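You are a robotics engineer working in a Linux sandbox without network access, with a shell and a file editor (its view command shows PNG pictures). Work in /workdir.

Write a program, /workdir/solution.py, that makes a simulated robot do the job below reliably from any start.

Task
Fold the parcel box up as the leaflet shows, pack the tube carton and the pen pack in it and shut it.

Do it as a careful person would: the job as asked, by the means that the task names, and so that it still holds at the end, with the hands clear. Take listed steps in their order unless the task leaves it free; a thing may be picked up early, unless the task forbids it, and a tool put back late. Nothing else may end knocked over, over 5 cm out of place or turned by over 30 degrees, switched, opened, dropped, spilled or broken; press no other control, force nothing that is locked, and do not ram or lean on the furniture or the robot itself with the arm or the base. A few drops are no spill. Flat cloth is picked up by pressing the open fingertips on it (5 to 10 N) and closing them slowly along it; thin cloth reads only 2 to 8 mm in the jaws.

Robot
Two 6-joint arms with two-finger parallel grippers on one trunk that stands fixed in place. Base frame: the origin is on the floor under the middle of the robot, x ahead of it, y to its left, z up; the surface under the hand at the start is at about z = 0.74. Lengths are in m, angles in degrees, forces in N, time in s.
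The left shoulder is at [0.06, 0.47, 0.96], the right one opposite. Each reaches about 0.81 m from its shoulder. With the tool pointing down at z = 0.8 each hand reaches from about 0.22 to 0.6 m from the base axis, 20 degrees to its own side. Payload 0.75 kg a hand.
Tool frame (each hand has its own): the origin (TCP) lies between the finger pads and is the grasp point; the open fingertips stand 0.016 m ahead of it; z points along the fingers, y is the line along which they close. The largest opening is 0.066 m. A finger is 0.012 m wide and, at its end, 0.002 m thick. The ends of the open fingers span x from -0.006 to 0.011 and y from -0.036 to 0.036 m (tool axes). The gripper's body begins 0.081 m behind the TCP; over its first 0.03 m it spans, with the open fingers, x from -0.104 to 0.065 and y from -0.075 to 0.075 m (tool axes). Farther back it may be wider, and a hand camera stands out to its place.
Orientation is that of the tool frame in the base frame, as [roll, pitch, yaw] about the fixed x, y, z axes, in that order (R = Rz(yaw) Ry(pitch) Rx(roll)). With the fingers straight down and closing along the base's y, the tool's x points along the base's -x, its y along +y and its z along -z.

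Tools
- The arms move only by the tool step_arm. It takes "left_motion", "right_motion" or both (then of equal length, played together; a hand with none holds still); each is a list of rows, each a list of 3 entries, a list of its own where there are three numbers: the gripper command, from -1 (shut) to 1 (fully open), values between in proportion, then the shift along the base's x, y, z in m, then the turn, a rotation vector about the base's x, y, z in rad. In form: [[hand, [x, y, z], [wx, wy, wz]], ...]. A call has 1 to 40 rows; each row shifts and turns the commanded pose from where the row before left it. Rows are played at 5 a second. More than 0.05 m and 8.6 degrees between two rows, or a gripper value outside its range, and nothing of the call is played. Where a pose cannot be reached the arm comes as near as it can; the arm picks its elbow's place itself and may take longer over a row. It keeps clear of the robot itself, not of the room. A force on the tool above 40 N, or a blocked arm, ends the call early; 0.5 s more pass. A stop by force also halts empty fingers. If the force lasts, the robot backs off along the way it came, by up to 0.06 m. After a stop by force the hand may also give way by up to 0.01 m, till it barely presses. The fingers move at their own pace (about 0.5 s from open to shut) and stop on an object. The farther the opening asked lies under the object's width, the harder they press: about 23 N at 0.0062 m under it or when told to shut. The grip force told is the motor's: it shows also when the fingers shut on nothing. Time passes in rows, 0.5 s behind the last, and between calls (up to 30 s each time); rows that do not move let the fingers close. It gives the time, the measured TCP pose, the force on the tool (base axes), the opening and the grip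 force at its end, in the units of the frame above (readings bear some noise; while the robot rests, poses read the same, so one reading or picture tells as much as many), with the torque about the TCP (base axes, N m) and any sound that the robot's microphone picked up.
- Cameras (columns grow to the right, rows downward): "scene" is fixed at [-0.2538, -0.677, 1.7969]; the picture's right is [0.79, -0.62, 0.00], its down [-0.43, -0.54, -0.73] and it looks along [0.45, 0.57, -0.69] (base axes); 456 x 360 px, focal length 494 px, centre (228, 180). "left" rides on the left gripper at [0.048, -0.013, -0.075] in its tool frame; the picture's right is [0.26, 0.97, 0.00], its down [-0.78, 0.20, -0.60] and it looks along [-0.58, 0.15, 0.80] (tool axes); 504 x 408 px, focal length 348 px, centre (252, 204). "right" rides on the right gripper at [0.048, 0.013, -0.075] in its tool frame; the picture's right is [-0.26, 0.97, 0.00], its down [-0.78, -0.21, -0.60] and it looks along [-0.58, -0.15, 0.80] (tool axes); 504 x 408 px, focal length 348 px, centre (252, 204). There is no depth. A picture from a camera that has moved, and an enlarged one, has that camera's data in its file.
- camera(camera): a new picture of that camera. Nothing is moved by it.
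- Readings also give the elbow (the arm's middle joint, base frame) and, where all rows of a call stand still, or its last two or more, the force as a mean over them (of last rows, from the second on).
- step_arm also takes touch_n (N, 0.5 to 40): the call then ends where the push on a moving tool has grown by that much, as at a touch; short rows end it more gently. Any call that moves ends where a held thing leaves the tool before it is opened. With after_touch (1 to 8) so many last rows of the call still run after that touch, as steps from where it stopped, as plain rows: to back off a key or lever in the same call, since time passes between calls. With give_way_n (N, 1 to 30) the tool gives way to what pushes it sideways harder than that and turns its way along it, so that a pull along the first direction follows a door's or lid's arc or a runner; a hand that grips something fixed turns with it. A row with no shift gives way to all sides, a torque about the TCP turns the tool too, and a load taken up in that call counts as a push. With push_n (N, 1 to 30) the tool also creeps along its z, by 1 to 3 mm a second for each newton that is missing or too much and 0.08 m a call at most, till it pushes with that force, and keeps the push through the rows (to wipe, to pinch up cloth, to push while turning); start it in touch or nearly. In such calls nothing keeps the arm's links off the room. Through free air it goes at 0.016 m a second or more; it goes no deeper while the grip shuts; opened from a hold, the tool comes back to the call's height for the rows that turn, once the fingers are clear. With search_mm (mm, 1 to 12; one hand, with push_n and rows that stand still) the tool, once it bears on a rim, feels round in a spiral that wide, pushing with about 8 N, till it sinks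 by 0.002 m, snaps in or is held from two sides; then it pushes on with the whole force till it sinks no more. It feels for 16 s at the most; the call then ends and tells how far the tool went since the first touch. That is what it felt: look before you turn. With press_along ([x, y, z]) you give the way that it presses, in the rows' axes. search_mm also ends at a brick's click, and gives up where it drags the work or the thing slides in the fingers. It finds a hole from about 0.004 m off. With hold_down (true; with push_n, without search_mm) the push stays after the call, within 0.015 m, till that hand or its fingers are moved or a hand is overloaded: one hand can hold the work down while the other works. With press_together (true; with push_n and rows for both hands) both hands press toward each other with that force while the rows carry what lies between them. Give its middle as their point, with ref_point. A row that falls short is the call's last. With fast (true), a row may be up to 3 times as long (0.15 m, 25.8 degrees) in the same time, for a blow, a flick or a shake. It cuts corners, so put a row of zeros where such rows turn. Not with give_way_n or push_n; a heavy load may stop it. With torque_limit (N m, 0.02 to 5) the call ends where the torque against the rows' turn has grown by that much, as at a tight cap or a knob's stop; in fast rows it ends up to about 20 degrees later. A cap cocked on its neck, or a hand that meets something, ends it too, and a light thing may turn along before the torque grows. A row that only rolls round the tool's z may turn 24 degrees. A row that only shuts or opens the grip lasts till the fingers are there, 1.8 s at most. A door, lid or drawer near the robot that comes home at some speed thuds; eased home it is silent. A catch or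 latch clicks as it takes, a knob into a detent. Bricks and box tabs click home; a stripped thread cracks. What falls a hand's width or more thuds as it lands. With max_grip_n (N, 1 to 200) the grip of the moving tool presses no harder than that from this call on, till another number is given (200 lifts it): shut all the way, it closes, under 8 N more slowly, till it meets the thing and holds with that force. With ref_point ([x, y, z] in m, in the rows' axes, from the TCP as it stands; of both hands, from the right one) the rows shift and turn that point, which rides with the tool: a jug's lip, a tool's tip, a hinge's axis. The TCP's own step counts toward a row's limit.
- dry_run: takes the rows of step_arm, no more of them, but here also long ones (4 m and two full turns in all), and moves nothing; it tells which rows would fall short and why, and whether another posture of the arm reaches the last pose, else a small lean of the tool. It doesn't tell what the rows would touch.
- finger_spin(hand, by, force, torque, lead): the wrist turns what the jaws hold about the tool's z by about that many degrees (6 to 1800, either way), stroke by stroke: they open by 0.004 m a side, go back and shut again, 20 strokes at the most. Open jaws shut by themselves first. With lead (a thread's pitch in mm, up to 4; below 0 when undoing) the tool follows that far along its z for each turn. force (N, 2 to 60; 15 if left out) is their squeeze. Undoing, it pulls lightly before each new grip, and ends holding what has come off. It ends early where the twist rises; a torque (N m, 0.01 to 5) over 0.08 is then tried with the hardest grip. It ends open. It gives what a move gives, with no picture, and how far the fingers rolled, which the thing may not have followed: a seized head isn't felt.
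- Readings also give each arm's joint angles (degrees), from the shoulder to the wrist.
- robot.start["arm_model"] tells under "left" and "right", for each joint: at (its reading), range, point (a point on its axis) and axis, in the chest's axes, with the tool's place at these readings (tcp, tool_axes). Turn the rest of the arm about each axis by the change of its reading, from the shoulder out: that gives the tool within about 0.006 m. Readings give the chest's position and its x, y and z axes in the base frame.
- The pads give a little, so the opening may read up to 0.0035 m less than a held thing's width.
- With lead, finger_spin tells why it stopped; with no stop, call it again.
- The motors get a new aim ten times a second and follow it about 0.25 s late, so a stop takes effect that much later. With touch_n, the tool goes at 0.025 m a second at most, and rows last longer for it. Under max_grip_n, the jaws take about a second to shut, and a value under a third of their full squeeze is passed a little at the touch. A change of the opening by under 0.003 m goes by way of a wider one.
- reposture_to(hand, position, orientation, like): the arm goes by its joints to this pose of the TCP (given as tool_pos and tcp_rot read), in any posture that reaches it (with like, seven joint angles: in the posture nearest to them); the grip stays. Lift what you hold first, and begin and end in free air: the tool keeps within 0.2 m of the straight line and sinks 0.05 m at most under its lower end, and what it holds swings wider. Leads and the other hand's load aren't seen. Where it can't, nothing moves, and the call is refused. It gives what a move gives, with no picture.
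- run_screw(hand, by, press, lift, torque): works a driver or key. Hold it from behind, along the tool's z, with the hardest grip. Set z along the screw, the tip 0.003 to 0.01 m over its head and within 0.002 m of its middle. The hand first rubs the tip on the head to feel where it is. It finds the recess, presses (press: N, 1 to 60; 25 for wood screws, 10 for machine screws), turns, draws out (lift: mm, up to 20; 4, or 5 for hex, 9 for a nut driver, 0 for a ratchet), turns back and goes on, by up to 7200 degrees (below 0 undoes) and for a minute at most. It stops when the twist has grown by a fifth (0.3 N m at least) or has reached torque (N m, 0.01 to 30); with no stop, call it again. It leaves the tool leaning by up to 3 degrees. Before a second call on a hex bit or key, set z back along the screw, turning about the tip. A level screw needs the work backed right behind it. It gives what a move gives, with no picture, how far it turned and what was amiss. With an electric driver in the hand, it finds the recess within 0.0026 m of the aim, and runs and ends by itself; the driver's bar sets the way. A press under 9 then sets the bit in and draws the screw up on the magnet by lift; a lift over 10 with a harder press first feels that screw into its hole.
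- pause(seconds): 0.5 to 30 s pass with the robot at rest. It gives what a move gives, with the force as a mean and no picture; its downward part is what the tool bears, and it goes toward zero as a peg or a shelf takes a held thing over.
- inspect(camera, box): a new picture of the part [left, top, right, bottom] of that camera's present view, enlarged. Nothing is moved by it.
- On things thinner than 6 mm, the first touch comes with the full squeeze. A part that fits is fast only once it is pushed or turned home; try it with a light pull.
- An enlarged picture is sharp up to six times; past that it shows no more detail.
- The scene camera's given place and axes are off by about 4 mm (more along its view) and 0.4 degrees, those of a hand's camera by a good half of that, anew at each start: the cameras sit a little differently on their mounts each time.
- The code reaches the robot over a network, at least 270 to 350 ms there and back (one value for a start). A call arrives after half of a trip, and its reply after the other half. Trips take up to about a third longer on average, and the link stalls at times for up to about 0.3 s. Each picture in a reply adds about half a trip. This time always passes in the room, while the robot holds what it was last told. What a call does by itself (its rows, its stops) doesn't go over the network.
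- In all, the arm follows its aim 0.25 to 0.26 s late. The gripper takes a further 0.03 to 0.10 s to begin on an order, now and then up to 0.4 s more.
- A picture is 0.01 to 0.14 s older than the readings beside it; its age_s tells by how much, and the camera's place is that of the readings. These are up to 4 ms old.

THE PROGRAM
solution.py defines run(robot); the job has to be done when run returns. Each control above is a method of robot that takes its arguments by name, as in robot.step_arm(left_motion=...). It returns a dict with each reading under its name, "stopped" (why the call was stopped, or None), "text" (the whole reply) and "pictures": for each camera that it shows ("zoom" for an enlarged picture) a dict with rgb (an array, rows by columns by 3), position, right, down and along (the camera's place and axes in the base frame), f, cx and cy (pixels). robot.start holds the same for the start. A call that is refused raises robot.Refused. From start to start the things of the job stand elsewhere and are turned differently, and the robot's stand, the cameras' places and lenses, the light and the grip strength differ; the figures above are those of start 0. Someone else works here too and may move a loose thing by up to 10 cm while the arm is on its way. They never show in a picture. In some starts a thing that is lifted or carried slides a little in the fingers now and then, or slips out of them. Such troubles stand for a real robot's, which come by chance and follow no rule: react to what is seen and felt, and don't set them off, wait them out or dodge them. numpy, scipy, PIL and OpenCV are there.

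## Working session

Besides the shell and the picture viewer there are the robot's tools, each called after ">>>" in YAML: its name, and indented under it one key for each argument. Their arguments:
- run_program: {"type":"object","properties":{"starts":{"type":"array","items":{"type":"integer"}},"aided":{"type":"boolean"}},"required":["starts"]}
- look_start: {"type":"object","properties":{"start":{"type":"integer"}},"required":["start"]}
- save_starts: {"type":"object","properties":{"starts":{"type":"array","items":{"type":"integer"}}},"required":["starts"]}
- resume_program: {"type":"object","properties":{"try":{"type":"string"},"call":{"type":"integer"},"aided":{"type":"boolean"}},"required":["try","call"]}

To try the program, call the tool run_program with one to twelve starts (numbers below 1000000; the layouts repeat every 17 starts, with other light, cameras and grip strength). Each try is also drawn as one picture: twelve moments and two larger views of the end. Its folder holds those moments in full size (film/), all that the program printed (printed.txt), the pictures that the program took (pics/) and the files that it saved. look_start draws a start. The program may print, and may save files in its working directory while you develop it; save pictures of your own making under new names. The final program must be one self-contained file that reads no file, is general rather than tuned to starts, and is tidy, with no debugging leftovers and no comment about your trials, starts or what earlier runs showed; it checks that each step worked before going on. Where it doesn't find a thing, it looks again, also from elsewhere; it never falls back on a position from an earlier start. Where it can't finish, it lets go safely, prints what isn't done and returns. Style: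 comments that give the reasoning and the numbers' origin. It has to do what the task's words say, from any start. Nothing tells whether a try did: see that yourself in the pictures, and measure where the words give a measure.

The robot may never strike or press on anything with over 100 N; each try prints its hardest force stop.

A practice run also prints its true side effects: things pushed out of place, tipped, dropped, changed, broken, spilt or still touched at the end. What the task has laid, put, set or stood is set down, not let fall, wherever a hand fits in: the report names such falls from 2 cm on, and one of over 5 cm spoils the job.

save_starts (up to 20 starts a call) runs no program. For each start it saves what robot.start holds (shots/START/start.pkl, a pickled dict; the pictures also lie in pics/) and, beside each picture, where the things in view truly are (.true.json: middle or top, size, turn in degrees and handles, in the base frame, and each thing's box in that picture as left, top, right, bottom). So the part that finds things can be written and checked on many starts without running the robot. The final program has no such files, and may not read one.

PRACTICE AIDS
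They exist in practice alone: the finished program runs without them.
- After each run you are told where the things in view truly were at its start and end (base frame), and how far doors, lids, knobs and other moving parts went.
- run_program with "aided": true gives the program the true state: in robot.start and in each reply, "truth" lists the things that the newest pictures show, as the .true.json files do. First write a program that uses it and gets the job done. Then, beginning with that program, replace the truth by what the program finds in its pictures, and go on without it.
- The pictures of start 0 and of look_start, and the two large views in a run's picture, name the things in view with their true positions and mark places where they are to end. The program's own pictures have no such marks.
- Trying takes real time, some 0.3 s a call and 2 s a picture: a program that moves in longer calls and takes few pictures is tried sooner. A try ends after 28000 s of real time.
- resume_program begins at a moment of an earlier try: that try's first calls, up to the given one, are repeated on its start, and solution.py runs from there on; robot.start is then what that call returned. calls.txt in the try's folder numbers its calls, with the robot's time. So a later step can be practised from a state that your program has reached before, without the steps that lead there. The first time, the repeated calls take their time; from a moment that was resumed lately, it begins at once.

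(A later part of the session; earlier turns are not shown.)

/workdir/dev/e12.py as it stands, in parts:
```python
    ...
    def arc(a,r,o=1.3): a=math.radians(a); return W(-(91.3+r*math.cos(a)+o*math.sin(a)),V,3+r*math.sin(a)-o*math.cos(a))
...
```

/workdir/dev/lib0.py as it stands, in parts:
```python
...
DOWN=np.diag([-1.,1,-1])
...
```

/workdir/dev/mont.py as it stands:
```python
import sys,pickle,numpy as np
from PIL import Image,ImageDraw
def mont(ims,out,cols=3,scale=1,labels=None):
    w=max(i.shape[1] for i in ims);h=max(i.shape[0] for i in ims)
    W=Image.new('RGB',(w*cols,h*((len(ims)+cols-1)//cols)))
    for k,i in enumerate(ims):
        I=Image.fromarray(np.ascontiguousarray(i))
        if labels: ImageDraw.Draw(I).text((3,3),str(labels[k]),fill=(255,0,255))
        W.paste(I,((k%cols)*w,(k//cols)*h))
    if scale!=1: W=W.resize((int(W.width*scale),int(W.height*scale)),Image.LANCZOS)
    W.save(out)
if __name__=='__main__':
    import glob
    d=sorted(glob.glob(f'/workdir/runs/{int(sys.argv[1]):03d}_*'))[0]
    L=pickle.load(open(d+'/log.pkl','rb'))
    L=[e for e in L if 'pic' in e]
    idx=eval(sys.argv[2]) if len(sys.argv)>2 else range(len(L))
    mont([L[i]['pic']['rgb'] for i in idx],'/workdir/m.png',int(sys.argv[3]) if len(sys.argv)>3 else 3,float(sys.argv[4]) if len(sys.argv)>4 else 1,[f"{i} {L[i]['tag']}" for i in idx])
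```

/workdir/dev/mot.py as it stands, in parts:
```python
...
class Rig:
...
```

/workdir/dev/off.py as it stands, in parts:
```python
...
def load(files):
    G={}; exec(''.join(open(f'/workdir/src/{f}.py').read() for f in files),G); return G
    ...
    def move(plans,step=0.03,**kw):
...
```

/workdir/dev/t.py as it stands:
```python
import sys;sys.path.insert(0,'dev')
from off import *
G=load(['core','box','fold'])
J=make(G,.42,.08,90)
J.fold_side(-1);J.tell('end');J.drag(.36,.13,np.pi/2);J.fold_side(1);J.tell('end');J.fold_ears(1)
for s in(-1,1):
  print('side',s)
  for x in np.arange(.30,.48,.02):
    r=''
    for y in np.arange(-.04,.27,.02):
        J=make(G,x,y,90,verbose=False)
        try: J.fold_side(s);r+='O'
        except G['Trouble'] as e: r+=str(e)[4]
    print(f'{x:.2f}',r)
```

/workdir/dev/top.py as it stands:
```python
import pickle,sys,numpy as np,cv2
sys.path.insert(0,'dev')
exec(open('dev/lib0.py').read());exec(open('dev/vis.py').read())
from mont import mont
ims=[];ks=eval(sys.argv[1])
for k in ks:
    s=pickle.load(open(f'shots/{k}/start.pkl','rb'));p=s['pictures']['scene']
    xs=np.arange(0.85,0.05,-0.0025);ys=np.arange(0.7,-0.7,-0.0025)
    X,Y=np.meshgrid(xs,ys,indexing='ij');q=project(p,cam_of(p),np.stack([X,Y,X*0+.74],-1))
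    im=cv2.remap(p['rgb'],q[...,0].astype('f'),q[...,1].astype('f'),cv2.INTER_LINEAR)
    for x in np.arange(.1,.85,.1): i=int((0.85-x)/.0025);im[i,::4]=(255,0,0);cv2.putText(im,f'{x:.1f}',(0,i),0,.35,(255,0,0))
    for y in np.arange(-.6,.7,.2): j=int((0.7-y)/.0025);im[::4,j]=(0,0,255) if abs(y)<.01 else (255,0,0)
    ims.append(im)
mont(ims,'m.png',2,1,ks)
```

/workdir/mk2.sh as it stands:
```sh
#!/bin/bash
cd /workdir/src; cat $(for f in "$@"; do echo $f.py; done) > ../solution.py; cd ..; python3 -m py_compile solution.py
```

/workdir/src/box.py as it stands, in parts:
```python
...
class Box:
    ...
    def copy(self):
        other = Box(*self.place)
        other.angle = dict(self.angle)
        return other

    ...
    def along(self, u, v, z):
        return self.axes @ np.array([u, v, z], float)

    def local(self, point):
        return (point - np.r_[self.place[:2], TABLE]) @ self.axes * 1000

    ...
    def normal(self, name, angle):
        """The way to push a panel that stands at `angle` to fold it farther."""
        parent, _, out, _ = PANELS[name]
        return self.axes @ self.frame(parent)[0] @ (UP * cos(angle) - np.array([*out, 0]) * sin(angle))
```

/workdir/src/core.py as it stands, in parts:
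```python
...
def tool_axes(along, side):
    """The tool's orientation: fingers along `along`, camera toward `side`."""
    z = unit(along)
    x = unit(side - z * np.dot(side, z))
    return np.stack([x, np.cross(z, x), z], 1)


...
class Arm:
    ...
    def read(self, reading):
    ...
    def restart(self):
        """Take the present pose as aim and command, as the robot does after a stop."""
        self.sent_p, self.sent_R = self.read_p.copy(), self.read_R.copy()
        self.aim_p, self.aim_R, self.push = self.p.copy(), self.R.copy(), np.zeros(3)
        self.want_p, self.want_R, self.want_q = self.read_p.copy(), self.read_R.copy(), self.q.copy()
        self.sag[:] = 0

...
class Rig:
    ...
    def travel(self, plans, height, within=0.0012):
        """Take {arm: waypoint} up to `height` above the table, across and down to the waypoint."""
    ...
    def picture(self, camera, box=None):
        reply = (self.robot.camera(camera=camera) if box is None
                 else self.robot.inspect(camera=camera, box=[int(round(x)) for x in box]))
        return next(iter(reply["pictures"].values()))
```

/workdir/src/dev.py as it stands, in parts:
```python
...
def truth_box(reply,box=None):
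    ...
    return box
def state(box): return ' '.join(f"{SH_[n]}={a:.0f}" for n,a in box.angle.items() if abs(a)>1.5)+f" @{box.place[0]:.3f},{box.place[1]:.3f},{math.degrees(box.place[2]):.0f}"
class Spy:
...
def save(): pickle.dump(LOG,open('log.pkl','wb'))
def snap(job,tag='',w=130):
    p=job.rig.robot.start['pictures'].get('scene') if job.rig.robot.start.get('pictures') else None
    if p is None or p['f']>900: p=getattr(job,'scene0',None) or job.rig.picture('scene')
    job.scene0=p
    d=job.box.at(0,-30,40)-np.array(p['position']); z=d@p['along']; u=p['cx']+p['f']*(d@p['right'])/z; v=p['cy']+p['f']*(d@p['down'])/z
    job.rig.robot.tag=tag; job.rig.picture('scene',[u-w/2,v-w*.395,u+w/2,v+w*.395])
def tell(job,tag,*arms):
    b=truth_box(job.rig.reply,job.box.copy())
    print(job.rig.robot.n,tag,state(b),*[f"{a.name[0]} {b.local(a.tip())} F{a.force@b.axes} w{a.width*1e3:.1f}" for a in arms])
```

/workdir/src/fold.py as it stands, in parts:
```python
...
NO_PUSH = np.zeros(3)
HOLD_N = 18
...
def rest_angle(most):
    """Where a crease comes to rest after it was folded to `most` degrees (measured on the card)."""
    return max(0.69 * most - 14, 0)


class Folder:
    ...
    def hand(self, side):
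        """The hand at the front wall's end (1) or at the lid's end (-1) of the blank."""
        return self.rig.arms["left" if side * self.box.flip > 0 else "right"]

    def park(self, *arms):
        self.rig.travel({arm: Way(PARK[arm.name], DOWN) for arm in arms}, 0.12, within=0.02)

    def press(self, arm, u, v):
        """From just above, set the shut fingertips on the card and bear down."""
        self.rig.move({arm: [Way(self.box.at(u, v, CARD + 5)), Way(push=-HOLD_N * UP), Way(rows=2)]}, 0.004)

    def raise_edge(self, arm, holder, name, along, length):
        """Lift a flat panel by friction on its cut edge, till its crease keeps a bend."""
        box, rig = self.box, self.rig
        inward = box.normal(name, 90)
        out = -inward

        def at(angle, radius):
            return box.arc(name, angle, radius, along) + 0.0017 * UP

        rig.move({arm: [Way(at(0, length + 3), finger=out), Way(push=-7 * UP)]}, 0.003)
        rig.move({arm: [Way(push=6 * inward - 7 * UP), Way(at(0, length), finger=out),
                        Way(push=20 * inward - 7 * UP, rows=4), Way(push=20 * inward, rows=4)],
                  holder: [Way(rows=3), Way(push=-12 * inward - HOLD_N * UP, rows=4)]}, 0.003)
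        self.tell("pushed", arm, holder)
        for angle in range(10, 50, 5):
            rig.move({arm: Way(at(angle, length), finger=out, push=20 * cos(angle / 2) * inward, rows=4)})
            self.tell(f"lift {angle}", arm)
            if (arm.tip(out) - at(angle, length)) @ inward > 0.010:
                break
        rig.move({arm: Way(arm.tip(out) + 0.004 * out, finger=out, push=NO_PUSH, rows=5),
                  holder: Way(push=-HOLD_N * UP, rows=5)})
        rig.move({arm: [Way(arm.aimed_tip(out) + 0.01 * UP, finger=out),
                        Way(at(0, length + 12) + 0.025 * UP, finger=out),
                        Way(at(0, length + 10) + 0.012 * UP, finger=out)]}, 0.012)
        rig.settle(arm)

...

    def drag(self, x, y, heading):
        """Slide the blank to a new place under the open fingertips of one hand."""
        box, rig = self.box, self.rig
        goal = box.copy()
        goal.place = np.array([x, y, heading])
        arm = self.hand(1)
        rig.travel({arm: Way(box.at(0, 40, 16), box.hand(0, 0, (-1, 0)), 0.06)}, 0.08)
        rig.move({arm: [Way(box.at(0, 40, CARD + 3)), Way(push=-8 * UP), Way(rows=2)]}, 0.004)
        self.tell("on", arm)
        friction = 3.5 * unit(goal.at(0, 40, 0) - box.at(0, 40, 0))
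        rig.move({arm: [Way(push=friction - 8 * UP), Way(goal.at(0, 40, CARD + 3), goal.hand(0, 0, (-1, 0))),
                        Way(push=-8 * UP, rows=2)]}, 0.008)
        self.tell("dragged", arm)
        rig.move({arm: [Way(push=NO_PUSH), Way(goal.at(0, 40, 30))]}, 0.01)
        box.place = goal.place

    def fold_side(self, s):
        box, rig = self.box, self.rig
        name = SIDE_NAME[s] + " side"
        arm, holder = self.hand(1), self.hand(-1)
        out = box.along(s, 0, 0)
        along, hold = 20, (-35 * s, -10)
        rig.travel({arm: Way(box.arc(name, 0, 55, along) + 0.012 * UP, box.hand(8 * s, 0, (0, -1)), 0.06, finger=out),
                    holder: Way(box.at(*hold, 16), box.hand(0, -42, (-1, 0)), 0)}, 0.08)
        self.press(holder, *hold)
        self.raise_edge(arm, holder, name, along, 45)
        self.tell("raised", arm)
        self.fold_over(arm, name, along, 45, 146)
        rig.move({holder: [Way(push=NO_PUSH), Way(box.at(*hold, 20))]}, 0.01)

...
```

```bash
cd /workdir && python3 - <<'E'
import json,glob
for k in range(17):
    T={}
    for f in glob.glob(f'shots/{k}/pics/*.true.json'):
        d=json.load(open(f)); d=d if isinstance(d,list) else d.get('things',d)
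        for t in d: T[t['name']]=t
    if k==0: print([n for n in T], T['pen pack'])
    g=lambda n:(f"({T[n]['centre'][0]:.3f},{T[n]['centre'][1]:.3f},{T[n]['yaw']:.0f})" if n in T else None)
    print(k,g('parcel box'),g('tube carton'),g('pen pack'))
E
python3 dev/top.py "[1,2,5,6,7,10]"
```

```text
['parcel box', 'tube carton', 'parcel box inside', 'pen pack', 'parcel box inner wall', 'parcel box wall top', 'parcel box front wall', 'parcel box right lid wing', 'parcel box left front ear', 'parcel box right front ear', 'parcel box lid', 'parcel box lid flap', 'parcel box right back ear', 'parcel box back wall', 'parcel box left side', 'parcel box right side'] {'name': 'pen pack', 'centre': [0.402, -0.307, 0.749], 'size': [0.142, 0.04, 0.018], 'yaw': -64.0, 'tilt': 0, 'foot_top_z': [0.74, 0.758]}
0 (0.346,0.224,-174) (0.379,0.504,63) (0.402,-0.307,-64)
1 (0.424,0.027,172) (0.349,0.321,-64) (0.441,-0.358,44)
2 (0.446,0.064,171) (0.328,0.384,-169) (0.369,-0.331,126)
3 (0.365,0.232,174) (0.404,0.493,114) (0.370,-0.177,34)
4 (0.370,0.096,147) (0.336,0.452,-32) (0.405,-0.340,-98)
5 (0.440,0.086,158) (0.494,0.344,-1) (0.480,-0.405,-101)
6 (0.431,0.041,158) (0.367,0.386,37) (0.467,-0.343,-60)
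7 (0.325,0.046,-158) (0.340,0.370,-16) (0.425,-0.402,73)
8 (0.444,0.202,162) (0.501,0.484,7) (0.390,-0.206,81)
9 (0.454,0.127,170) (0.544,0.400,-158) (0.544,-0.263,-7)
10 (0.289,0.129,178) None (0.376,-0.247,85)
11 (0.365,0.142,148) (0.389,0.402,-131) (0.394,-0.266,-24)
12 (0.403,0.109,148) (0.506,0.403,-112) (0.338,-0.331,-57)
13 (0.415,0.093,170) (0.453,0.344,-149) (0.489,-0.320,-141)
14 (0.446,0.071,173) (0.449,0.378,-24) (0.358,-0.326,150)
15 (0.410,-0.077,30) (0.329,0.355,-30) (0.338,-0.344,-99)
16 (0.444,-0.094,-6) (0.354,0.364,-139) (0.421,-0.434,-175)
```

View /workdir/m.png

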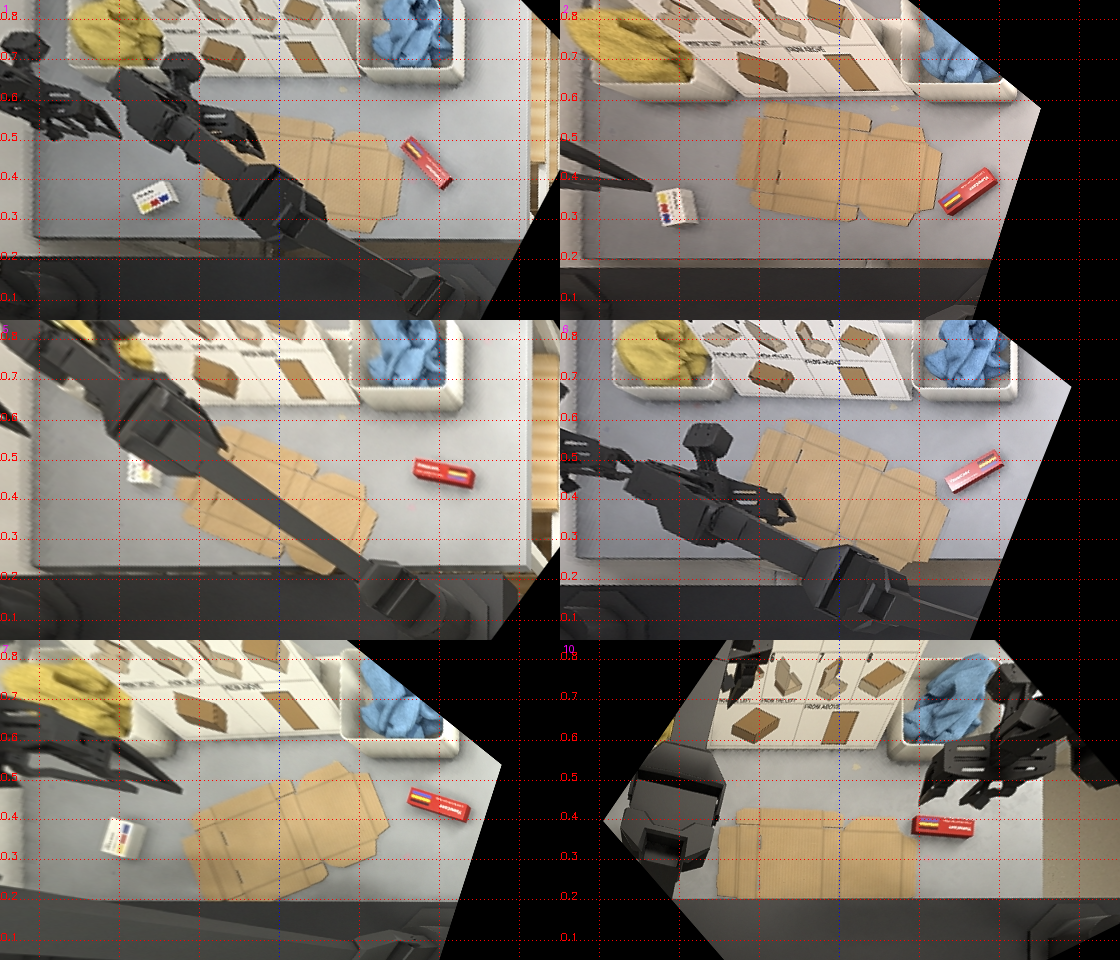

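```bash
cd /workdir
cat >> src/dev.py <<'E'

OFFS={1:([-.45,-.1,.1,1.5,-.2,.7],[.8,-.5,.8,-.4,-1.3,1.0])}
def begin(robot,cls=None):
    spy=Spy(robot); rig=Rig(spy)
    for n,o in zip(('left','right'),OFFS[1]):
        a=rig.arms[n]; a.offsets=np.radians(o); a.read(robot.start); a.restart()
    J=(cls or Folder)(rig,None)
    J.tell=lambda tag,*a:tell(J,tag,*a)
    def look(tag=None):
        if tag: snap(J,tag)
        else: rig.picture('scene')
        rig.reply=spy.pause(seconds=0.5); J.box=truth_box(rig.reply,J.box)
    J.look=look; J.snap=lambda tag:snap(J,tag)
    J.item=lambda n:[t for t in rig.reply['truth'] if t['name']==n][0]
    return J
def shift_item(J,name,x,y):
    t=J.item(name); rig=J.rig; c=np.array(t['centre']); arm=rig.arms['left' if c[1]>0 else 'right']
    d=np.array([cos(t['yaw']),sin(t['yaw']),0]); d*=np.sign(d@(SHOULDER[arm.name]-c))
    rig.travel({arm:Way(np.r_[c[:2],TABLE+.03],tool_axes(-UP,d),.066)},.08)
    rig.move({arm:[Way(np.r_[c[:2],TABLE+.005]),Way(opening=0,rows=1),Way(rows=3),Way(np.r_[c[:2],TABLE+.04])]},.01)
    rig.travel({arm:Way(np.array([x,y,TABLE+.02]),DOWN)},.04,within=.003)
    rig.move({arm:[Way([x,y,TABLE+.005]),Way(opening=.066,rows=1),Way(rows=3),Way([x,y,TABLE+.05])]},.01)
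E
cat > src/x1.py <<'E'
def run(robot):
    J=begin(robot)
    try:
        J.park(*J.rig.arms.values()); J.look()
        shift_item(J,'tube carton',.40,.52)
        J.drag(.41,.08,math.pi/2); J.park(J.hand(1)); J.look('dragged'); J.tell('after')
        J.fold_side(-1); J.park(*J.rig.arms.values()); J.look('near'); J.tell('near')
        J.drag(.36,.13,math.pi/2); J.park(J.hand(1)); J.look('dragged'); J.tell('after')
        J.fold_side(1); J.park(*J.rig.arms.values()); J.look('far'); J.tell('far')
    finally: save()
E
./mk2.sh core box fold dev x1
```

```text
(no output)
```

>>> run_program:
  starts: [1]
  aided: true

```text
start 1: the program ran to its end; ended at 211 s after 82 calls; force stops 0; side effects: none; picture: runs/026_start1/film.png
truly, at the start (base frame, m): parcel box middle [0.424, 0.027, 0.741], turned 172.0 degrees; tube carton middle [0.349, 0.321, 0.749], turned -64.0 degrees; parcel box inside top [0.424, 0.025, 0.743], turned 172.0 degrees; pen pack middle [0.441, -0.358, 0.749], turned 44.0 degrees; parcel box right front ear middle [0.326, 0.148, 0.741], turned to -0.0 degrees (shut 90.0, open 0.0); parcel box inner wall middle [0.445, 0.181, 0.741], turned to 0.0 degrees (shut 90.0, open 0.0); parcel box wall top middle [0.442, 0.156, 0.741], turned to -0.0 degrees (shut 90.0, open 0.0); parcel box front wall middle [0.438, 0.13, 0.741], turned to -0.0 degrees (shut 90.0, open 0.0); parcel box right lid wing middle [0.294, -0.164, 0.741], turned to 0.0 degrees (shut 90.0, open 0.0); parcel box lid middle [0.398, -0.175, 0.741], turned to 0.0 degrees (shut 90.0, open 0.0); parcel box back wall middle [0.411, -0.077, 0.741], turned to -0.0 degrees (shut 90.0, open 0.0); parcel box left front ear middle [0.552, 0.117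, 0.741], turned to -0.0 degrees (shut 90.0, open 0.0); parcel box lid flap middle [0.385, -0.269, 0.741], turned to 0.0 degrees (shut 90.0, open 0.0); parcel box left lid wing middle [0.501, -0.191, 0.741], turned to 0.0 degrees (shut 90.0, open 0.0); parcel box left side middle [0.538, 0.012, 0.741], turned to 0.0 degrees (shut 90.0, open 0.0); parcel box left back ear middle [0.524, -0.091, 0.741], turned to 0.0 degrees (shut 90.0, open 0.0)
truly, at the end (base frame, m): parcel box middle [0.363, 0.124, 0.742], turned -178.0 degrees; tube carton middle [0.401, 0.518, 0.749], turned 1.0 degrees; parcel box inside top [0.363, 0.122, 0.743], turned -178.0 degrees; pen pack middle [0.441, -0.358, 0.749], turned 44.0 degrees; parcel box inner wall middle [0.359, 0.279, 0.742], turned to -0.0 degrees (shut 90.0, open 0.0); parcel box right front ear middle [0.261, 0.228, 0.763], turned to -1.1 degrees (shut 90.0, open 0.0); parcel box wall top middle [0.36, 0.254, 0.742], turned to -0.0 degrees (shut 90.0, open 0.0); parcel box front wall middle [0.361, 0.228, 0.742], turned to 0.2 degrees (shut 90.0, open 0.0); parcel box lid flap middle [0.372, -0.174, 0.742], turned to 0.0 degrees (shut 90.0, open 0.0); parcel box left front ear middle [0.474, 0.234, 0.742], turned to 0.1 degrees (shut 90.0, open 0.0); parcel box right side middle [0.264, 0.121, 0.763], turned to 70.4 degrees (shut 90.0, open 0.0); parcel box right lid wing middle [0.265, -0.085, 0.742], turned to 0.0 degrees (shut 90.0, open 0.0)
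truly, parts that move: parcel box right front ear turns from 90 (shut) to 0 (open) degrees: -0 at the start, -1.5 to -0 on the way, -1.1 at the end; parcel box inner wall turns from 90 (shut) to 0 (open) degrees: 0 at the start, 0 to 0 on the way, -0 at the end; parcel box wall top turns from 90 (shut) to 0 (open) degrees: -0 at the start, -0 to -0 on the way, -0 at the end; parcel box front wall turns from 90 (shut) to 0 (open) degrees: -0 at the start, -0 to 0.2 on the way, 0.2 at the end; parcel box right lid wing turns from 90 (shut) to 0 (open) degrees: 0 at the start, 0 to 0 on the way, 0 at the end; parcel box lid turns from 90 (shut) to 0 (open) degrees: 0 at the start, -0.2 to 0 on the way, 0 at the end; parcel box back wall turns from 90 (shut) to 0 (open) degrees: -0 at the start, -0 to 0.2 on the way, -0 at the end; parcel box left front ear turns from 90 (shut) to 0 (open) degrees: -0 at the start, -0 to 0.2 on the way, 0.1 at the end
16 on  @0.424,0.027,82 l [ 0.4 40.1  5.2] F[-2.3  2.2 14.6] w59.5
17 dragged  @0.410,0.071,85 l [-5.4 48.7  5. ] F[ 1.5 -2.8  3.5] w60.0
22 after  @0.411,0.071,85
29 pushed  @0.412,0.072,85 l [-103.9   19.2    6.9] F[-19.7   5.    1.4] w62.8 r [ 33.1 -12.2   5.6] F[ 7.1 -9.4 24.9] w0.0
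30 lift 10 NS=5 @0.412,0.072,85 l [-103.3   19.4   10.4] F[-17.5   1.7  -4.6] w62.5
31 lift 15 NS=9 @0.413,0.072,85 l [-104.    19.3   13.6] F[-17.2   3.1  -3.8] w62.5
32 lift 20 NS=14 @0.413,0.072,85 l [-103.    19.6   17.2] F[-17.8   2.6  -3. ] w62.5
33 lift 25 NS=2 @0.413,0.072,85 l [-60.2  37.9  35.2] F[ 0.2  0.1 -1.2] w60.0
38 raised NS=2 @0.413,0.073,85 l [-117.9   18.1   17.3] F[ 1.3 -0.2 -2. ] w60.0
39 60 NS=45 @0.414,0.072,85 l [-92.   18.4  37.1] F[-9.3  4.2  0.1] w61.3
40 80 NS=75 @0.415,0.072,85 l [-90.6  17.1  41.2] F[-2.1 -1.2 -2.1] w25.8
41 over NS=135 @0.415,0.072,85 l [-61.2  15.4  23.7] F[-6.5  4.1  7.1] w26.0
47 near NS=80 @0.415,0.072,85
52 on NS=71 @0.415,0.072,85 l [ 1.1 37.9  5.3] F[-0.8 -0.1 10.9] w59.6
53 dragged NS=70 @0.362,0.127,-269 l [-4.4 44.7  4.8] F[ 1.3 -1.6  2.9] w59.8
58 after NS=70 @0.362,0.127,-269
65 pushed FS=3 NS=70 @0.362,0.128,-269 l [105.2  17.2   9. ] F[17.3  1.7 -1.2] w62.6 r [-31.4  -7.2   5.6] F[-14.5  -5.7  24.6] w0.0
66 lift 10 FS=8 NS=70 @0.362,0.128,-269 l [104.4  17.6  13.2] F[22.6 -1.  -2. ] w62.5
67 lift 15 FS=12 NS=70 @0.360,0.129,-269 l [104.7  17.7  16.7] F[19.   1.8 -2. ] w62.8
68 lift 20 NS=70 @0.368,0.126,-269 l [ 53.4 -11.1  15.2] F[ 3.8 -3.  -2.1] w59.8
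73 raised NS=70 @0.369,0.126,-269 l [109.9  20.2  18.2] F[ 3.9 -2.2 -2.7] w59.8
74 60 NS=70 @0.369,0.126,-269 l [63.1 11.2 38.7] F[ 3.6 -3.9 -1.3] w59.8
75 80 NS=70 @0.369,0.126,-269 l [70.  12.6 42.7] F[-0.7  0.1 -0.1] w25.0
76 over NS=70 @0.368,0.126,-269 l [38.3 20.7 22.4] F[ 3.8 -2.8 -1.7] w25.0
82 far FS=80 NS=70 @0.363,0.124,-268
```

```bash
cd /workdir
python3 - <<'E'
s=open('/workdir/src/fold.py').read()
a=s.index("    def raise_edge"); b=s.index("    def drag")
s=s[:a]+'''    def get_under_side(self, arm, holder, s):
        """Bring a fingertip under the edge of a flat side wall, by way of its front ear."""
        box, rig = self.box, self.rig
        side, ear = SIDE_NAME[s] + " side", SIDE_NAME[s] + " front ear"
        out = box.along(s, 0, 0)

        def on_ear(angle, off=0):
            return box.arc(ear, angle, 30, s * (134.5 + off)) + (0.0017 + angle * 1.3e-4) * UP

        rig.move({arm: [Way(on_ear(0, 4), finger=out), Way(push=-6 * UP)]}, 0.003)
        rig.move({arm: [Way(push=-5 * out - 6 * UP), Way(on_ear(0), finger=out),
                        Way(push=-12 * out - 6 * UP, rows=3), Way(push=-12 * out, rows=3)],
                  holder: [Way(rows=3), Way(push=6 * out - HOLD_N * UP, rows=4)]}, 0.003)
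        self.tell("pushed", arm, holder)
        for angle in (10, 20, 30, 40, 50):
            rig.move({arm: Way(on_ear(angle), finger=out)}, 0.0012)
            self.tell(f"lift {angle}", arm)
        rig.move({arm: [Way(push=NO_PUSH), Way(on_ear(50, 8), finger=out)]}, 0.004)
        self.tell("let go", arm)
        rig.move({arm: [Way(box.at(s * 142, 106, 1.7), finger=out), Way(push=-3 * UP),
                        Way(box.at(s * 134, 106, 1.7), finger=out), Way(push=-10 * out - 2 * UP)]}, 0.004)
        self.tell("under", arm)
        for v in (90, 75, 60):
            rig.move({arm: Way(box.at(s * 135, v, 3), finger=out, push=-10 * out - box.along(0, 3, 0))}, 0.003)
            self.tell(f"slid {v}", arm)

    def fold_over(self, arm, name, along, length, most):
        """Fold a panel whose edge lies on a fingertip to `most` degrees and let it spring back."""
        box, rig = self.box, self.rig
        inward = box.normal(name, 90)
        out = -inward

        def at(angle, radius):
            return box.arc(name, angle, radius, along) + 0.0017 * UP

        rig.move({arm: [Way(at(angle, length - 1) - 0.006 * UP, finger=out, push=(10 - angle / 15) * inward)
                        for angle in (20, 30, 40, 50, 60)]}, 0.003)
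        self.tell("60", arm)
        rig.move({arm: Way(at(80, 0.8 * length), finger=out, push=4 * inward, opening=0.025)}, 0.003)
        self.tell("80", arm)
        radius = 0.73 * length
        rig.move({arm: [Way(at(angle, radius), finger=out, push=4 * box.normal(name, angle))
                        for angle in np.linspace(90, most, 7)] + [Way(rows=2)]}, 0.004)
        self.tell("over", arm)
        box.angle[name] = rest_angle(most - 10)
        rig.move({arm: [Way(at(angle, radius), finger=out, push=NO_PUSH) for angle in np.linspace(most, 70, 7)]}, 0.01)
        self.tell("back", arm)
        rig.move({arm: Way(at(70, radius) + 0.04 * UP, finger=out)}, 0.01)
        self.tell("up", arm)

'''+s[b:]
a=s.index("        along, hold = 20"); b=s.index("        rig.move({holder: [Way(push=NO_PUSH), Way(box.at(*hold, 20))]}")
s=s[:a]+'''        hold = (-35 * s, 25)
        rig.travel({arm: Way(box.at(145 * s, 108, 12), box.hand(8 * s, 0, (0, -1)), 0.06, finger=out),
                    holder: Way(box.at(*hold, 16), box.hand(0, -42, (-1, 0)), 0)}, 0.08)
        self.press(holder, *hold)
        self.get_under_side(arm, holder, s)
        self.fold_over(arm, name, 60, 45, 146)
'''+s[b:]
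open('/workdir/src/fold.py','w').write(s)
s=open('/workdir/src/dev.py').read()
s=s.replace("""    b=truth_box(job.rig.reply,job.box.copy())
""","""    b=job.box.copy(); b.angle={n:(np.nan if a>1.5 else 0) for n,a in b.angle.items()}; b=truth_box(job.rig.reply,b)
""").replace("if abs(a)>1.5)","if not abs(a)<=1.5)")
open('/workdir/src/dev.py','w').write(s)
E
cat > src/x1.py <<'E'
def run(robot):
    J=begin(robot)
    try:
        J.look()
        J.fold_side(-1); J.park(*J.rig.arms.values()); J.look(); J.tell('near')
        J.drag(.36,.11,math.pi/2); J.park(J.hand(1)); J.look(); J.tell('after')
        J.fold_side(1); J.park(*J.rig.arms.values()); J.look(); J.tell('far')
    finally: save()
E
./mk2.sh core box fold dev x1; sed -i 's/^J=make(G,.42,.08,90)/J=make(G,.411,.071,85)/; s/J.drag(.36,.13/J.drag(.36,.11/' dev/t.py; python3 dev/t.py | grep -v -e slid -e pushed -e under -e 'let go' -e back
```

```text
60               t=41 gap=42 low=24 reach=0.410 qm=24 {}
80               t=43 gap=42 low=24 reach=0.410 qm=28 {}
over             t=47 gap=16 low=24 reach=0.431 qm=28 {}
up               t=51 gap=49 low=24 reach=0.410 qm=27 {'L near side': (4, 4)}
end              t=53 gap=58 low=24 reach=0.565 qm=5 {}
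on               t=61 gap=1 low=37 reach=0.510 qm=23 {}
dragged          t=64 gap=0 low=37 reach=0.505 qm=23 {}
60               t=107 gap=30 low=24 reach=0.528 qm=19 {}
80               t=109 gap=31 low=24 reach=0.514 qm=25 {}
over             t=113 gap=19 low=24 reach=0.512 qm=25 {}
up               t=117 gap=37 low=24 reach=0.522 qm=24 {'L far side': (4, 4)}
end              t=119 gap=47 low=24 reach=0.534 qm=12 {}
near front ear   t=132 gap=2 low=37 reach=0.514 qm=28 {'L near front ear': (0, 20)}
near front ear   t=134 gap=15 low=37 reach=0.302 qm=39 {'L near front ear': (0, 0)}
far front ear    t=143 gap=49 low=37 reach=0.445 qm=31 {'L far front ear': (0, 20)}
far front ear    t=145 gap=49 low=37 reach=0.420 qm=34 {'L far front ear': (0, 0)}
side -1
0.30 llllllllllllrrrr
0.32 OOOOOOOOOOrrrrrr
0.34 OOOOOOOOOrrrrrrr
0.36 OOOOOOOOOrrrrrrr
0.38 OOOOOOOOrrrrrrrr
0.40 OOOOOOOrrrrrrrrr
0.42 OOOOOOrrrrrrrrrr
0.44 OOOOOrrrrrrrrrrr
0.46 OOOOrrrrrrrrrrrr
side 1
0.30 OOOOOOOOOOOOrrrr
0.32 lOOOOOOOOOOOrrrr
0.34 llOOOOOOOOOrrrrr
0.36 lllOOOOOOOOrrrrr
0.38 llllOOOOOOrrrrrr
0.40 lllllOOOOOrrrrrr
0.42 llllllOOOrrrrrrr
0.44 llllllllrrrrrrrr
0.46 llllllllrrrrrrrr
```

>>> resume_program:
  try: "026_start1"
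  call: 22
  aided: true

```text
start 1: the program ran to its end; ended at 219 s after 66 calls; force stops 0; side effects: none; picture: runs/027_start1/film.png
truly, at the start (base frame, m): parcel box middle [0.424, 0.027, 0.741], turned 172.0 degrees; tube carton middle [0.349, 0.321, 0.749], turned -64.0 degrees; parcel box inside top [0.424, 0.025, 0.743], turned 172.0 degrees; pen pack middle [0.441, -0.358, 0.749], turned 44.0 degrees; parcel box right front ear middle [0.326, 0.148, 0.741], turned to -0.0 degrees (shut 90.0, open 0.0); parcel box inner wall middle [0.445, 0.181, 0.741], turned to 0.0 degrees (shut 90.0, open 0.0); parcel box wall top middle [0.442, 0.156, 0.741], turned to -0.0 degrees (shut 90.0, open 0.0); parcel box front wall middle [0.438, 0.13, 0.741], turned to -0.0 degrees (shut 90.0, open 0.0); parcel box right lid wing middle [0.294, -0.164, 0.741], turned to 0.0 degrees (shut 90.0, open 0.0); parcel box lid middle [0.398, -0.175, 0.741], turned to 0.0 degrees (shut 90.0, open 0.0); parcel box back wall middle [0.411, -0.077, 0.741], turned to -0.0 degrees (shut 90.0, open 0.0); parcel box left front ear middle [0.552, 0.117, 0.741], turned to -0.0 degrees (shut 90.0, open 0.0); parcel box lid flap middle [0.385, -0.269, 0.741], turned to 0.0 degrees (shut 90.0, open 0.0); parcel box left lid wing middle [0.501, -0.191, 0.741], turned to 0.0 degrees (shut 90.0, open 0.0); parcel box left side middle [0.538, 0.012, 0.741], turned to 0.0 degrees (shut 90.0, open 0.0); parcel box left back ear middle [0.524, -0.091, 0.741], turned to 0.0 degrees (shut 90.0, open 0.0)
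truly, at the end (base frame, m): parcel box middle [0.366, 0.104, 0.741], turned 180.0 degrees; tube carton middle [0.401, 0.518, 0.749], turned 1.0 degrees; parcel box inside top [0.366, 0.102, 0.743], turned 180.0 degrees; pen pack middle [0.441, -0.358, 0.749], turned 44.0 degrees; parcel box inner wall middle [0.367, 0.259, 0.742], turned to 0.6 degrees (shut 90.0, open 0.0); parcel box lid flap middle [0.365, -0.194, 0.741], turned to 0.0 degrees (shut 90.0, open 0.0); parcel box right front ear middle [0.253, 0.211, 0.743], turned to 3.7 degrees (shut 90.0, open 0.0); parcel box wall top middle [0.367, 0.234, 0.742], turned to -0.4 degrees (shut 90.0, open 0.0); parcel box front wall middle [0.367, 0.208, 0.742], turned to 0.1 degrees (shut 90.0, open 0.0); parcel box left front ear middle [0.469, 0.209, 0.762], turned to 8.5 degrees (shut 90.0, open 0.0); parcel box right lid wing middle [0.261, -0.102, 0.742], turned to 0.0 degrees (shut 90.0, open 0.0); parcel box lid middle [0.365, -0.1, 0.742], turned to -0.0 degrees (shut 90.0, open 0.0)
truly, parts that move: parcel box right front ear turns from 90 (shut) to 0 (open) degrees: -0 at the start, -0 to 3.7 on the way, 3.7 at the end; parcel box inner wall turns from 90 (shut) to 0 (open) degrees: 0 at the start, 0 to 0.6 on the way, 0.6 at the end; parcel box wall top turns from 90 (shut) to 0 (open) degrees: -0 at the start, -0.4 to -0 on the way, -0.4 at the end; parcel box front wall turns from 90 (shut) to 0 (open) degrees: -0 at the start, -0.1 to 0.1 on the way, 0.1 at the end; parcel box right lid wing turns from 90 (shut) to 0 (open) degrees: 0 at the start, 0 to 0 on the way, 0 at the end; parcel box lid turns from 90 (shut) to 0 (open) degrees: 0 at the start, -0.1 to 0 on the way, -0 at the end; parcel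 box back wall turns from 90 (shut) to 0 (open) degrees: -0 at the start, -0 to 0.1 on the way, 0 at the end; parcel box left front ear turns from 90 (shut) to 0 (open) degrees: -0 at the start, -0 to 15.9 on the way, 8.5 at the end
 -1.5] w60.0
15 let go  @0.412,0.074,85 l [-111.8   96.4   36.2] F[ 2.3 -2.6 -2. ] w60.0
16 under  @0.412,0.074,85 l [-102.9  105.5    6.1] F[-9.4  2.7  0.6] w61.1
17 slid 90 NS=3 @0.412,0.074,85 l [-102.8   91.5    7.8] F[-11.6   7.5  -0.9] w61.1
18 slid 75 NS=2 @0.415,0.070,87 l [-102.5   87.6    6.6] F[-11.   11.   -0.8] w61.1
19 slid 60  @0.421,0.064,-269 l [-103.3   85.     6.4] F[-11.2  11.3   0.3] w61.1
20 60 NFE=3 @0.421,0.064,-269 l [-76.6  78.7  40.1] F[-1.3  0.9 -2.4] w59.9
21 80 NFE=3 @0.421,0.064,-269 l [-82.3  79.8  40.9] F[ 1.7 -1.6 -2.3] w24.8
22 over NFE=3 @0.421,0.064,-269 l [-52.9  75.2  19.5] F[-1.5  1.6  1.5] w24.8
23 back NFE=3 @0.421,0.065,-269 l [-93.8  75.6  34.8] F[ 3.  -3.1 -1.2] w24.8
24 up NFE=3 @0.421,0.065,-269 l [-94.7  76.2  73.3] F[-0.6  0.9 -2.3] w24.8
29 near NS=nan NFE=3 @0.421,0.065,-269
34 on NFE=3 @0.421,0.065,-269 l [ 0.9 40.2  5. ] F[-0.5  0.5 14.1] w59.8
35 dragged NFE=4 @0.366,0.107,-266 l [-2.5 47.5  5.1] F[ 3.5 -2.9  3.2] w60.0
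39 after NS=nan NFE=4 @0.366,0.107,-266
46 pushed NFE=4 @0.366,0.108,-265 l [104.2 109.5   5.9] F[14.2  0.5 -1.9] w61.9 r [-34.1  26.5   6.2] F[-8.3 -4.1 23. ] w0.0
47 lift 10 FS=4 FFE=6 NFE=4 @0.365,0.109,-265 l [103.7 110.3  12.2] F[10.2  1.4 -2.1] w61.3
48 lift 20 FS=6 FFE=13 NFE=4 @0.365,0.109,-265 l [103.2 109.2  17.6] F[ 6.4  3.5 -2.6] w61.2
49 lift 30 FFE=6 NFE=4 @0.365,0.109,-265 l [83.2 80.7 24.7] F[ 1.1 -1.9 -3.2] w60.3
50 lift 40 FFE=6 NFE=4 @0.365,0.109,-265 l [82.  83.6 26.9] F[-0.3  0.3 -1.7] w60.3
51 lift 50 FFE=6 NFE=4 @0.365,0.109,-265 l [83.1 81.6 31.7] F[-0.3 -0.4 -1.4] w60.3
52 let go FFE=6 NFE=4 @0.365,0.109,-265 l [113.7  94.6  40.3] F[-3.1  1.8  0.7] w60.3
53 under FFE=6 NFE=4 @0.366,0.109,-265 l [102.9 104.9   5.9] F[10.1  0.6 -1.5] w61.3
54 slid 90 FS=3 FFE=8 NFE=4 @0.366,0.109,-265 l [103.6  90.3   8. ] F[ 5.6  6.6 -0.1] w61.0
55 slid 75 FFE=9 NFE=4 @0.366,0.108,-266 l [104.5  85.9   6.7] F[ 2.1 11.5  1.5] w60.9
56 slid 60 FFE=9 NFE=4 @0.366,0.104,-270 l [103.3  85.1   6.7] F[ 3.4 10.5  1.3] w61.1
57 60 FS=49 FFE=16 NFE=4 @0.366,0.104,-270 l [88.8 84.9 38.6] F[10.3  2.9 -1.2] w61.2
58 80 FS=75 FFE=13 NFE=4 @0.366,0.103,90 l [91.  86.3 45.4] F[ 2.2  6.3 -1.3] w25.3
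59 over FS=99 FFE=12 NFE=4 @0.366,0.103,90 l [73.7 86.4 39.9] F[11.7  4.1  8.6] w26.0
60 back FS=78 FFE=8 NFE=4 @0.366,0.103,90 l [90.7 74.3 40.8] F[-2.5  3.  -0.8] w24.8
61 up FS=54 FFE=8 NFE=4 @0.366,0.103,90 l [89.4 72.  77.4] F[ 1.2 -0.5 -2.5] w24.6
66 far FS=nan FFE=8 NS=nan NFE=4 @0.366,0.104,90
```

```bash
cd /workdir
cat > src/x1.py <<'E'
def run(robot):
    J=begin(robot); rig=J.rig
    try:
        J.look(); box=J.box; s=-1; name='near side'; arm,holder=J.hand(1),J.hand(-1); out=box.along(s,0,0); inward=-out
        for k,(lean,tilt,N) in enumerate([(8,0,20),(0,0,20),(18,0,20)]):
            V=20; at=lambda a,r: box.arc(name,a,r,V)+0.0017*UP
            P={arm:Way(at(0,55)+.01*UP,box.hand(lean*s,tilt,(0,-1)),.06,finger=out)}
            if k==0: P[holder]=Way(box.at(35,-10,16),box.hand(0,-42,(-1,0)),0)
            rig.travel(P,.08 if k==0 else .02)
            if k==0: J.press(holder,35,-10)
            rig.move({arm:[Way(at(0,49),finger=out),Way(push=-7*UP)]},.003)
            rig.move({arm:[Way(push=6*inward-7*UP),Way(at(0,45),finger=out),Way(push=N*inward-7*UP,rows=4),Way(push=N*inward-2*UP,rows=4)],holder:[Way(rows=3),Way(push=-.6*N*inward-18*UP,rows=4)]},.003)
            z0=None; S=''
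            for a in range(0,40,3):
                if a: rig.move({arm:Way(at(a,45),finger=out,push=N*cos(a/2)*inward,rows=3)})
                truth_box(rig.reply,box); A=box.angle[name]; t=box.local(arm.tip(out)); 
                if z0 is None: z0=t.copy()
                S+=f"\n a{A:.1f} dz{t[2]-z0[2]-45*sin(A):.1f} dv{t[1]-z0[1]:.1f} dr{math.hypot(-91.3-t[0],t[2]-z0[2]):.1f} w{arm.width*1e3:.1f} F{arm.force@box.axes}"
                if t[0]>-120: break
                if a%6==0 and k==0:
                    rig.robot.tag=f'{A:.0f}'
                    if a==0:
                        p=rig.picture(arm.name); d=arm.tip(out)-p['position']; z=d@p['along']; u=p['cx']+p['f']*(d@p['right'])/z; v=p['cy']+p['f']*(d@p['down'])/z
                    rig.picture(arm.name,[u-50,v-40,u+50,v+40]); rig.picture('scene')
            print((lean,tilt,N),z0,S)
            rig.move({arm:Way(arm.tip(out)+.004*out,finger=out,push=NO_PUSH,rows=5),holder:Way(push=-18*UP,rows=5)})
            rig.move({arm:[Way(box.at(-125,V,30),finger=out),Way(box.at(-130,V,1),finger=out,push=-6*UP),Way(box.at(-130,V,20),finger=out,push=NO_PUSH)]},.01)
    finally: save()
E
./mk2.sh core box fold dev x1
```

```text
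(no output)
```

>>> resume_program:
  try: "026_start1"
  call: 22
  aided: true

```text
start 1: the program ran to its end; ended at 143 s after 53 calls; force stops 0; side effects: post box is still touched; picture: runs/028_start1/film.png
truly, at the start (base frame, m): parcel box middle [0.424, 0.027, 0.741], turned 172.0 degrees; tube carton middle [0.349, 0.321, 0.749], turned -64.0 degrees; parcel box inside top [0.424, 0.025, 0.743], turned 172.0 degrees; pen pack middle [0.441, -0.358, 0.749], turned 44.0 degrees; parcel box right front ear middle [0.326, 0.148, 0.741], turned to -0.0 degrees (shut 90.0, open 0.0); parcel box inner wall middle [0.445, 0.181, 0.741], turned to 0.0 degrees (shut 90.0, open 0.0); parcel box wall top middle [0.442, 0.156, 0.741], turned to -0.0 degrees (shut 90.0, open 0.0); parcel box front wall middle [0.438, 0.13, 0.741], turned to -0.0 degrees (shut 90.0, open 0.0); parcel box right lid wing middle [0.294, -0.164, 0.741], turned to 0.0 degrees (shut 90.0, open 0.0); parcel box lid middle [0.398, -0.175, 0.741], turned to 0.0 degrees (shut 90.0, open 0.0); parcel box back wall middle [0.411, -0.077, 0.741], turned to -0.0 degrees (shut 90.0, open 0.0); parcel box left front ear middle [0.552, 0.117, 0.741], turned to -0.0 degrees (shut 90.0, open 0.0); parcel box lid flap middle [0.385, -0.269, 0.741], turned to 0.0 degrees (shut 90.0, open 0.0); parcel box left lid wing middle [0.501, -0.191, 0.741], turned to 0.0 degrees (shut 90.0, open 0.0); parcel box left side middle [0.538, 0.012, 0.741], turned to 0.0 degrees (shut 90.0, open 0.0); parcel box left back ear middle [0.524, -0.091, 0.741], turned to 0.0 degrees (shut 90.0, open 0.0)
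truly, at the end (base frame, m): parcel box middle [0.415, 0.072, 0.741], turned 175.0 degrees; tube carton middle [0.401, 0.518, 0.749], turned 1.0 degrees; pen pack middle [0.441, -0.358, 0.749], turned 44.0 degrees; parcel box right side middle [0.305, 0.082, 0.754], turned to 34.3 degrees (shut 90.0, open 0.0); parcel box left side middle [0.528, 0.061, 0.742], turned to 0.1 degrees (shut 90.0, open 0.0); parcel box back wall middle [0.405, -0.032, 0.741], turned to 0.1 degrees (shut 90.0, open 0.0); parcel box right front ear middle [0.315, 0.188, 0.754], turned to 0.1 degrees (shut 90.0, open 0.0); parcel box left back ear middle [0.519, -0.042, 0.742], turned to 0.2 degrees (shut 90.0, open 0.0); parcel box right back ear middle [0.296, -0.021, 0.754], turned to 0.2 degrees (shut 90.0, open 0.0); parcel box front wall middle [0.424, 0.176, 0.742], turned to 0.1 degrees (shut 90.0, open 0.0); parcel box left front ear middle [0.538, 0.168, 0.742], turned to 0.0 degrees (shut 90.0, open 0.0); parcel box wall top middle [0.427, 0.201, 0.742], turned to -0.0 degrees (shut 90.0, open 0.0); parcel box inner wall middle [0.429, 0.227, 0.742], turned to -0.0 degrees (shut 90.0, open 0.0); parcel box lid middle [0.396, -0.131, 0.742], turned to -0.1 degrees (shut 90.0, open 0.0); parcel box left lid wing middle [0.5, -0.143, 0.742], turned to 0.0 degrees (shut 90.0, open 0.0); parcel box right lid wing middle [0.292, -0.124, 0.742], turned to 0.0 degrees (shut 90.0, open 0.0)
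truly, parts that move: parcel box right front ear turns from 90 (shut) to 0 (open) degrees: -0 at the start, -0 to 0.1 on the way, 0.1 at the end; parcel box inner wall turns from 90 (shut) to 0 (open) degrees: 0 at the start, 0 to 0 on the way, -0 at the end; parcel box wall top turns from 90 (shut) to 0 (open) degrees: -0 at the start, -0 to -0 on the way, -0 at the end; parcel box front wall turns from 90 (shut) to 0 (open) degrees: -0 at the start, -0 to 0.1 on the way, 0.1 at the end; parcel box right lid wing turns from 90 (shut) to 0 (open) degrees: 0 at the start, 0 to 0 on the way, 0 at the end; parcel box lid turns from 90 (shut) to 0 (open) degrees: 0 at the start, -0.1 to 0 on the way, -0.1 at the end; parcel box back wall turns from 90 (shut) to 0 (open) degrees: -0 at the start, -0 to 0.1 on the way, 0.1 at the end; parcel box left front ear turns from 90 (shut) to 0 (open) degrees: -0 at the start, -0 to -0 on the way, 0 at the end
(8, 0, 20) [-135.4   18.     2.2] 
 a0.2 dz-0.2 dv0.0 dr44.1 w62.9 F[-21.9   6.1   3.2]
 a0.7 dz-0.1 dv-0.9 dr43.2 w62.9 F[-18.9   2.2  -3.5]
 a3.5 dz0.1 dv-0.3 dr43.8 w62.4 F[-15.8  -1.8  -3.2]
 a6.1 dz0.1 dv0.4 dr43.5 w62.9 F[-17.5   1.6  -5.1]
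 a8.1 dz0.2 dv0.2 dr44.2 w62.8 F[-18.9   3.6  -2.8]
 a10.6 dz0.1 dv0.3 dr43.8 w62.8 F[-19.4   2.1  -3.4]
 a14.2 dz-0.2 dv0.3 dr43.7 w63.3 F[-18.7   2.5  -2.7]
 a18.1 dz0.1 dv0.1 dr44.1 w62.5 F[-19.1   2.5  -3.5]
 a2.8 dz25.4 dv18.1 dr28.0 w59.8 F[ 0.5 -0.4 -3. ]
(0, 0, 20) [-135.4   17.1    5. ] 
 a2.9 dz-2.3 dv0.0 dr44.1 w62.4 F[-21.7   5.4   5.9]
 a3.3 dz-2.1 dv-0.2 dr43.9 w63.2 F[-21.    4.7   0. ]
 a4.0 dz-2.0 dv-0.1 dr43.4 w63.2 F[-19.8   3.8  -0.3]
 a5.5 dz-2.2 dv-0.3 dr43.2 w62.7 F[-18.8   3.1  -1.8]
 a8.1 dz-2.1 dv-0.2 dr43.9 w62.8 F[-19.4   2.3  -1.9]
 a4.5 dz13.1 dv14.7 dr16.6 w60.2 F[ 1.5 -0.4 -0.9]
(18, 0, 20) [-134.5   19.7    2.7] 
 a2.6 dz-2.0 dv0.0 dr43.2 w63.0 F[-24.1   6.2  10.3]
 a3.7 dz-1.9 dv0.3 dr43.4 w62.9 F[-20.4   4.4  -1.8]
 a4.8 dz-1.9 dv0.4 dr43.2 w62.9 F[-20.3   4.1  -3.1]
 a6.4 dz-2.0 dv0.5 dr42.9 w63.3 F[-19.8   2.9  -1.7]
 a10.4 dz-2.1 dv0.5 dr42.6 w62.9 F[-18.3   3.8  -1.5]
 a13.9 dz-1.9 dv0.2 dr42.4 w62.8 F[-18.7   3.2  -2.4]
 a17.4 dz-1.9 dv0.2 dr43.2 w62.9 F[-18.    3.8  -1.9]
 a21.5 dz-2.0 dv0.3 dr43.3 w62.9 F[-18.9   3.1  -1. ]
 a41.0 dz-7.0 dv-0.9 dr39.3 w61.7 F[-11.6  -1.1   0.1]
 a67.9 dz-13.7 dv4.5 dr30.7 w60.9 F[-4.8 -1.8 -3.2]
```

```bash
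cd /workdir && cat runs/028*/printed.txt | head -12; python3 - <<'E'
import pickle,glob
L=pickle.load(open(glob.glob('runs/028*/log.pkl')[0],'rb'))
print([(i,e['cam'],e['call'][0]) for i,e in enumerate([e for e in L if 'pic' in e])])
E
```

```text
(8, 0, 20) [-135.4   18.     2.2] 
 a0.2 dz-0.2 dv0.0 dr44.1 w62.9 F[-21.9   6.1   3.2]
 a0.7 dz-0.1 dv-0.9 dr43.2 w62.9 F[-18.9   2.2  -3.5]
 a3.5 dz0.1 dv-0.3 dr43.8 w62.4 F[-15.8  -1.8  -3.2]
 a6.1 dz0.1 dv0.4 dr43.5 w62.9 F[-17.5   1.6  -5.1]
 a8.1 dz0.2 dv0.2 dr44.2 w62.8 F[-18.9   3.6  -2.8]
 a10.6 dz0.1 dv0.3 dr43.8 w62.8 F[-19.4   2.1  -3.4]
 a14.2 dz-0.2 dv0.3 dr43.7 w63.3 F[-18.7   2.5  -2.7]
 a18.1 dz0.1 dv0.1 dr44.1 w62.5 F[-19.1   2.5  -3.5]
 a2.8 dz25.4 dv18.1 dr28.0 w59.8 F[ 0.5 -0.4 -3. ]
(0, 0, 20) [-135.4   17.1    5. ] 
 a2.9 dz-2.3 dv0.0 dr44.1 w62.4 F[-21.7   5.4   5.9]
[(0, 'scene', 'c'), (1, 'left', 'c'), (2, 'left', 'i'), (3, 'scene', 'c'), (4, 'left', 'i'), (5, 'scene', 'c'), (6, 'left', 'i'), (7, 'scene', 'c'), (8, 'left', 'i'), (9, 'scene', 'c')]
```

```bash
cd /workdir && python3 dev/mont.py 28 "[2,4,6,8]" 2 0.9
```

```text
(no output)
```

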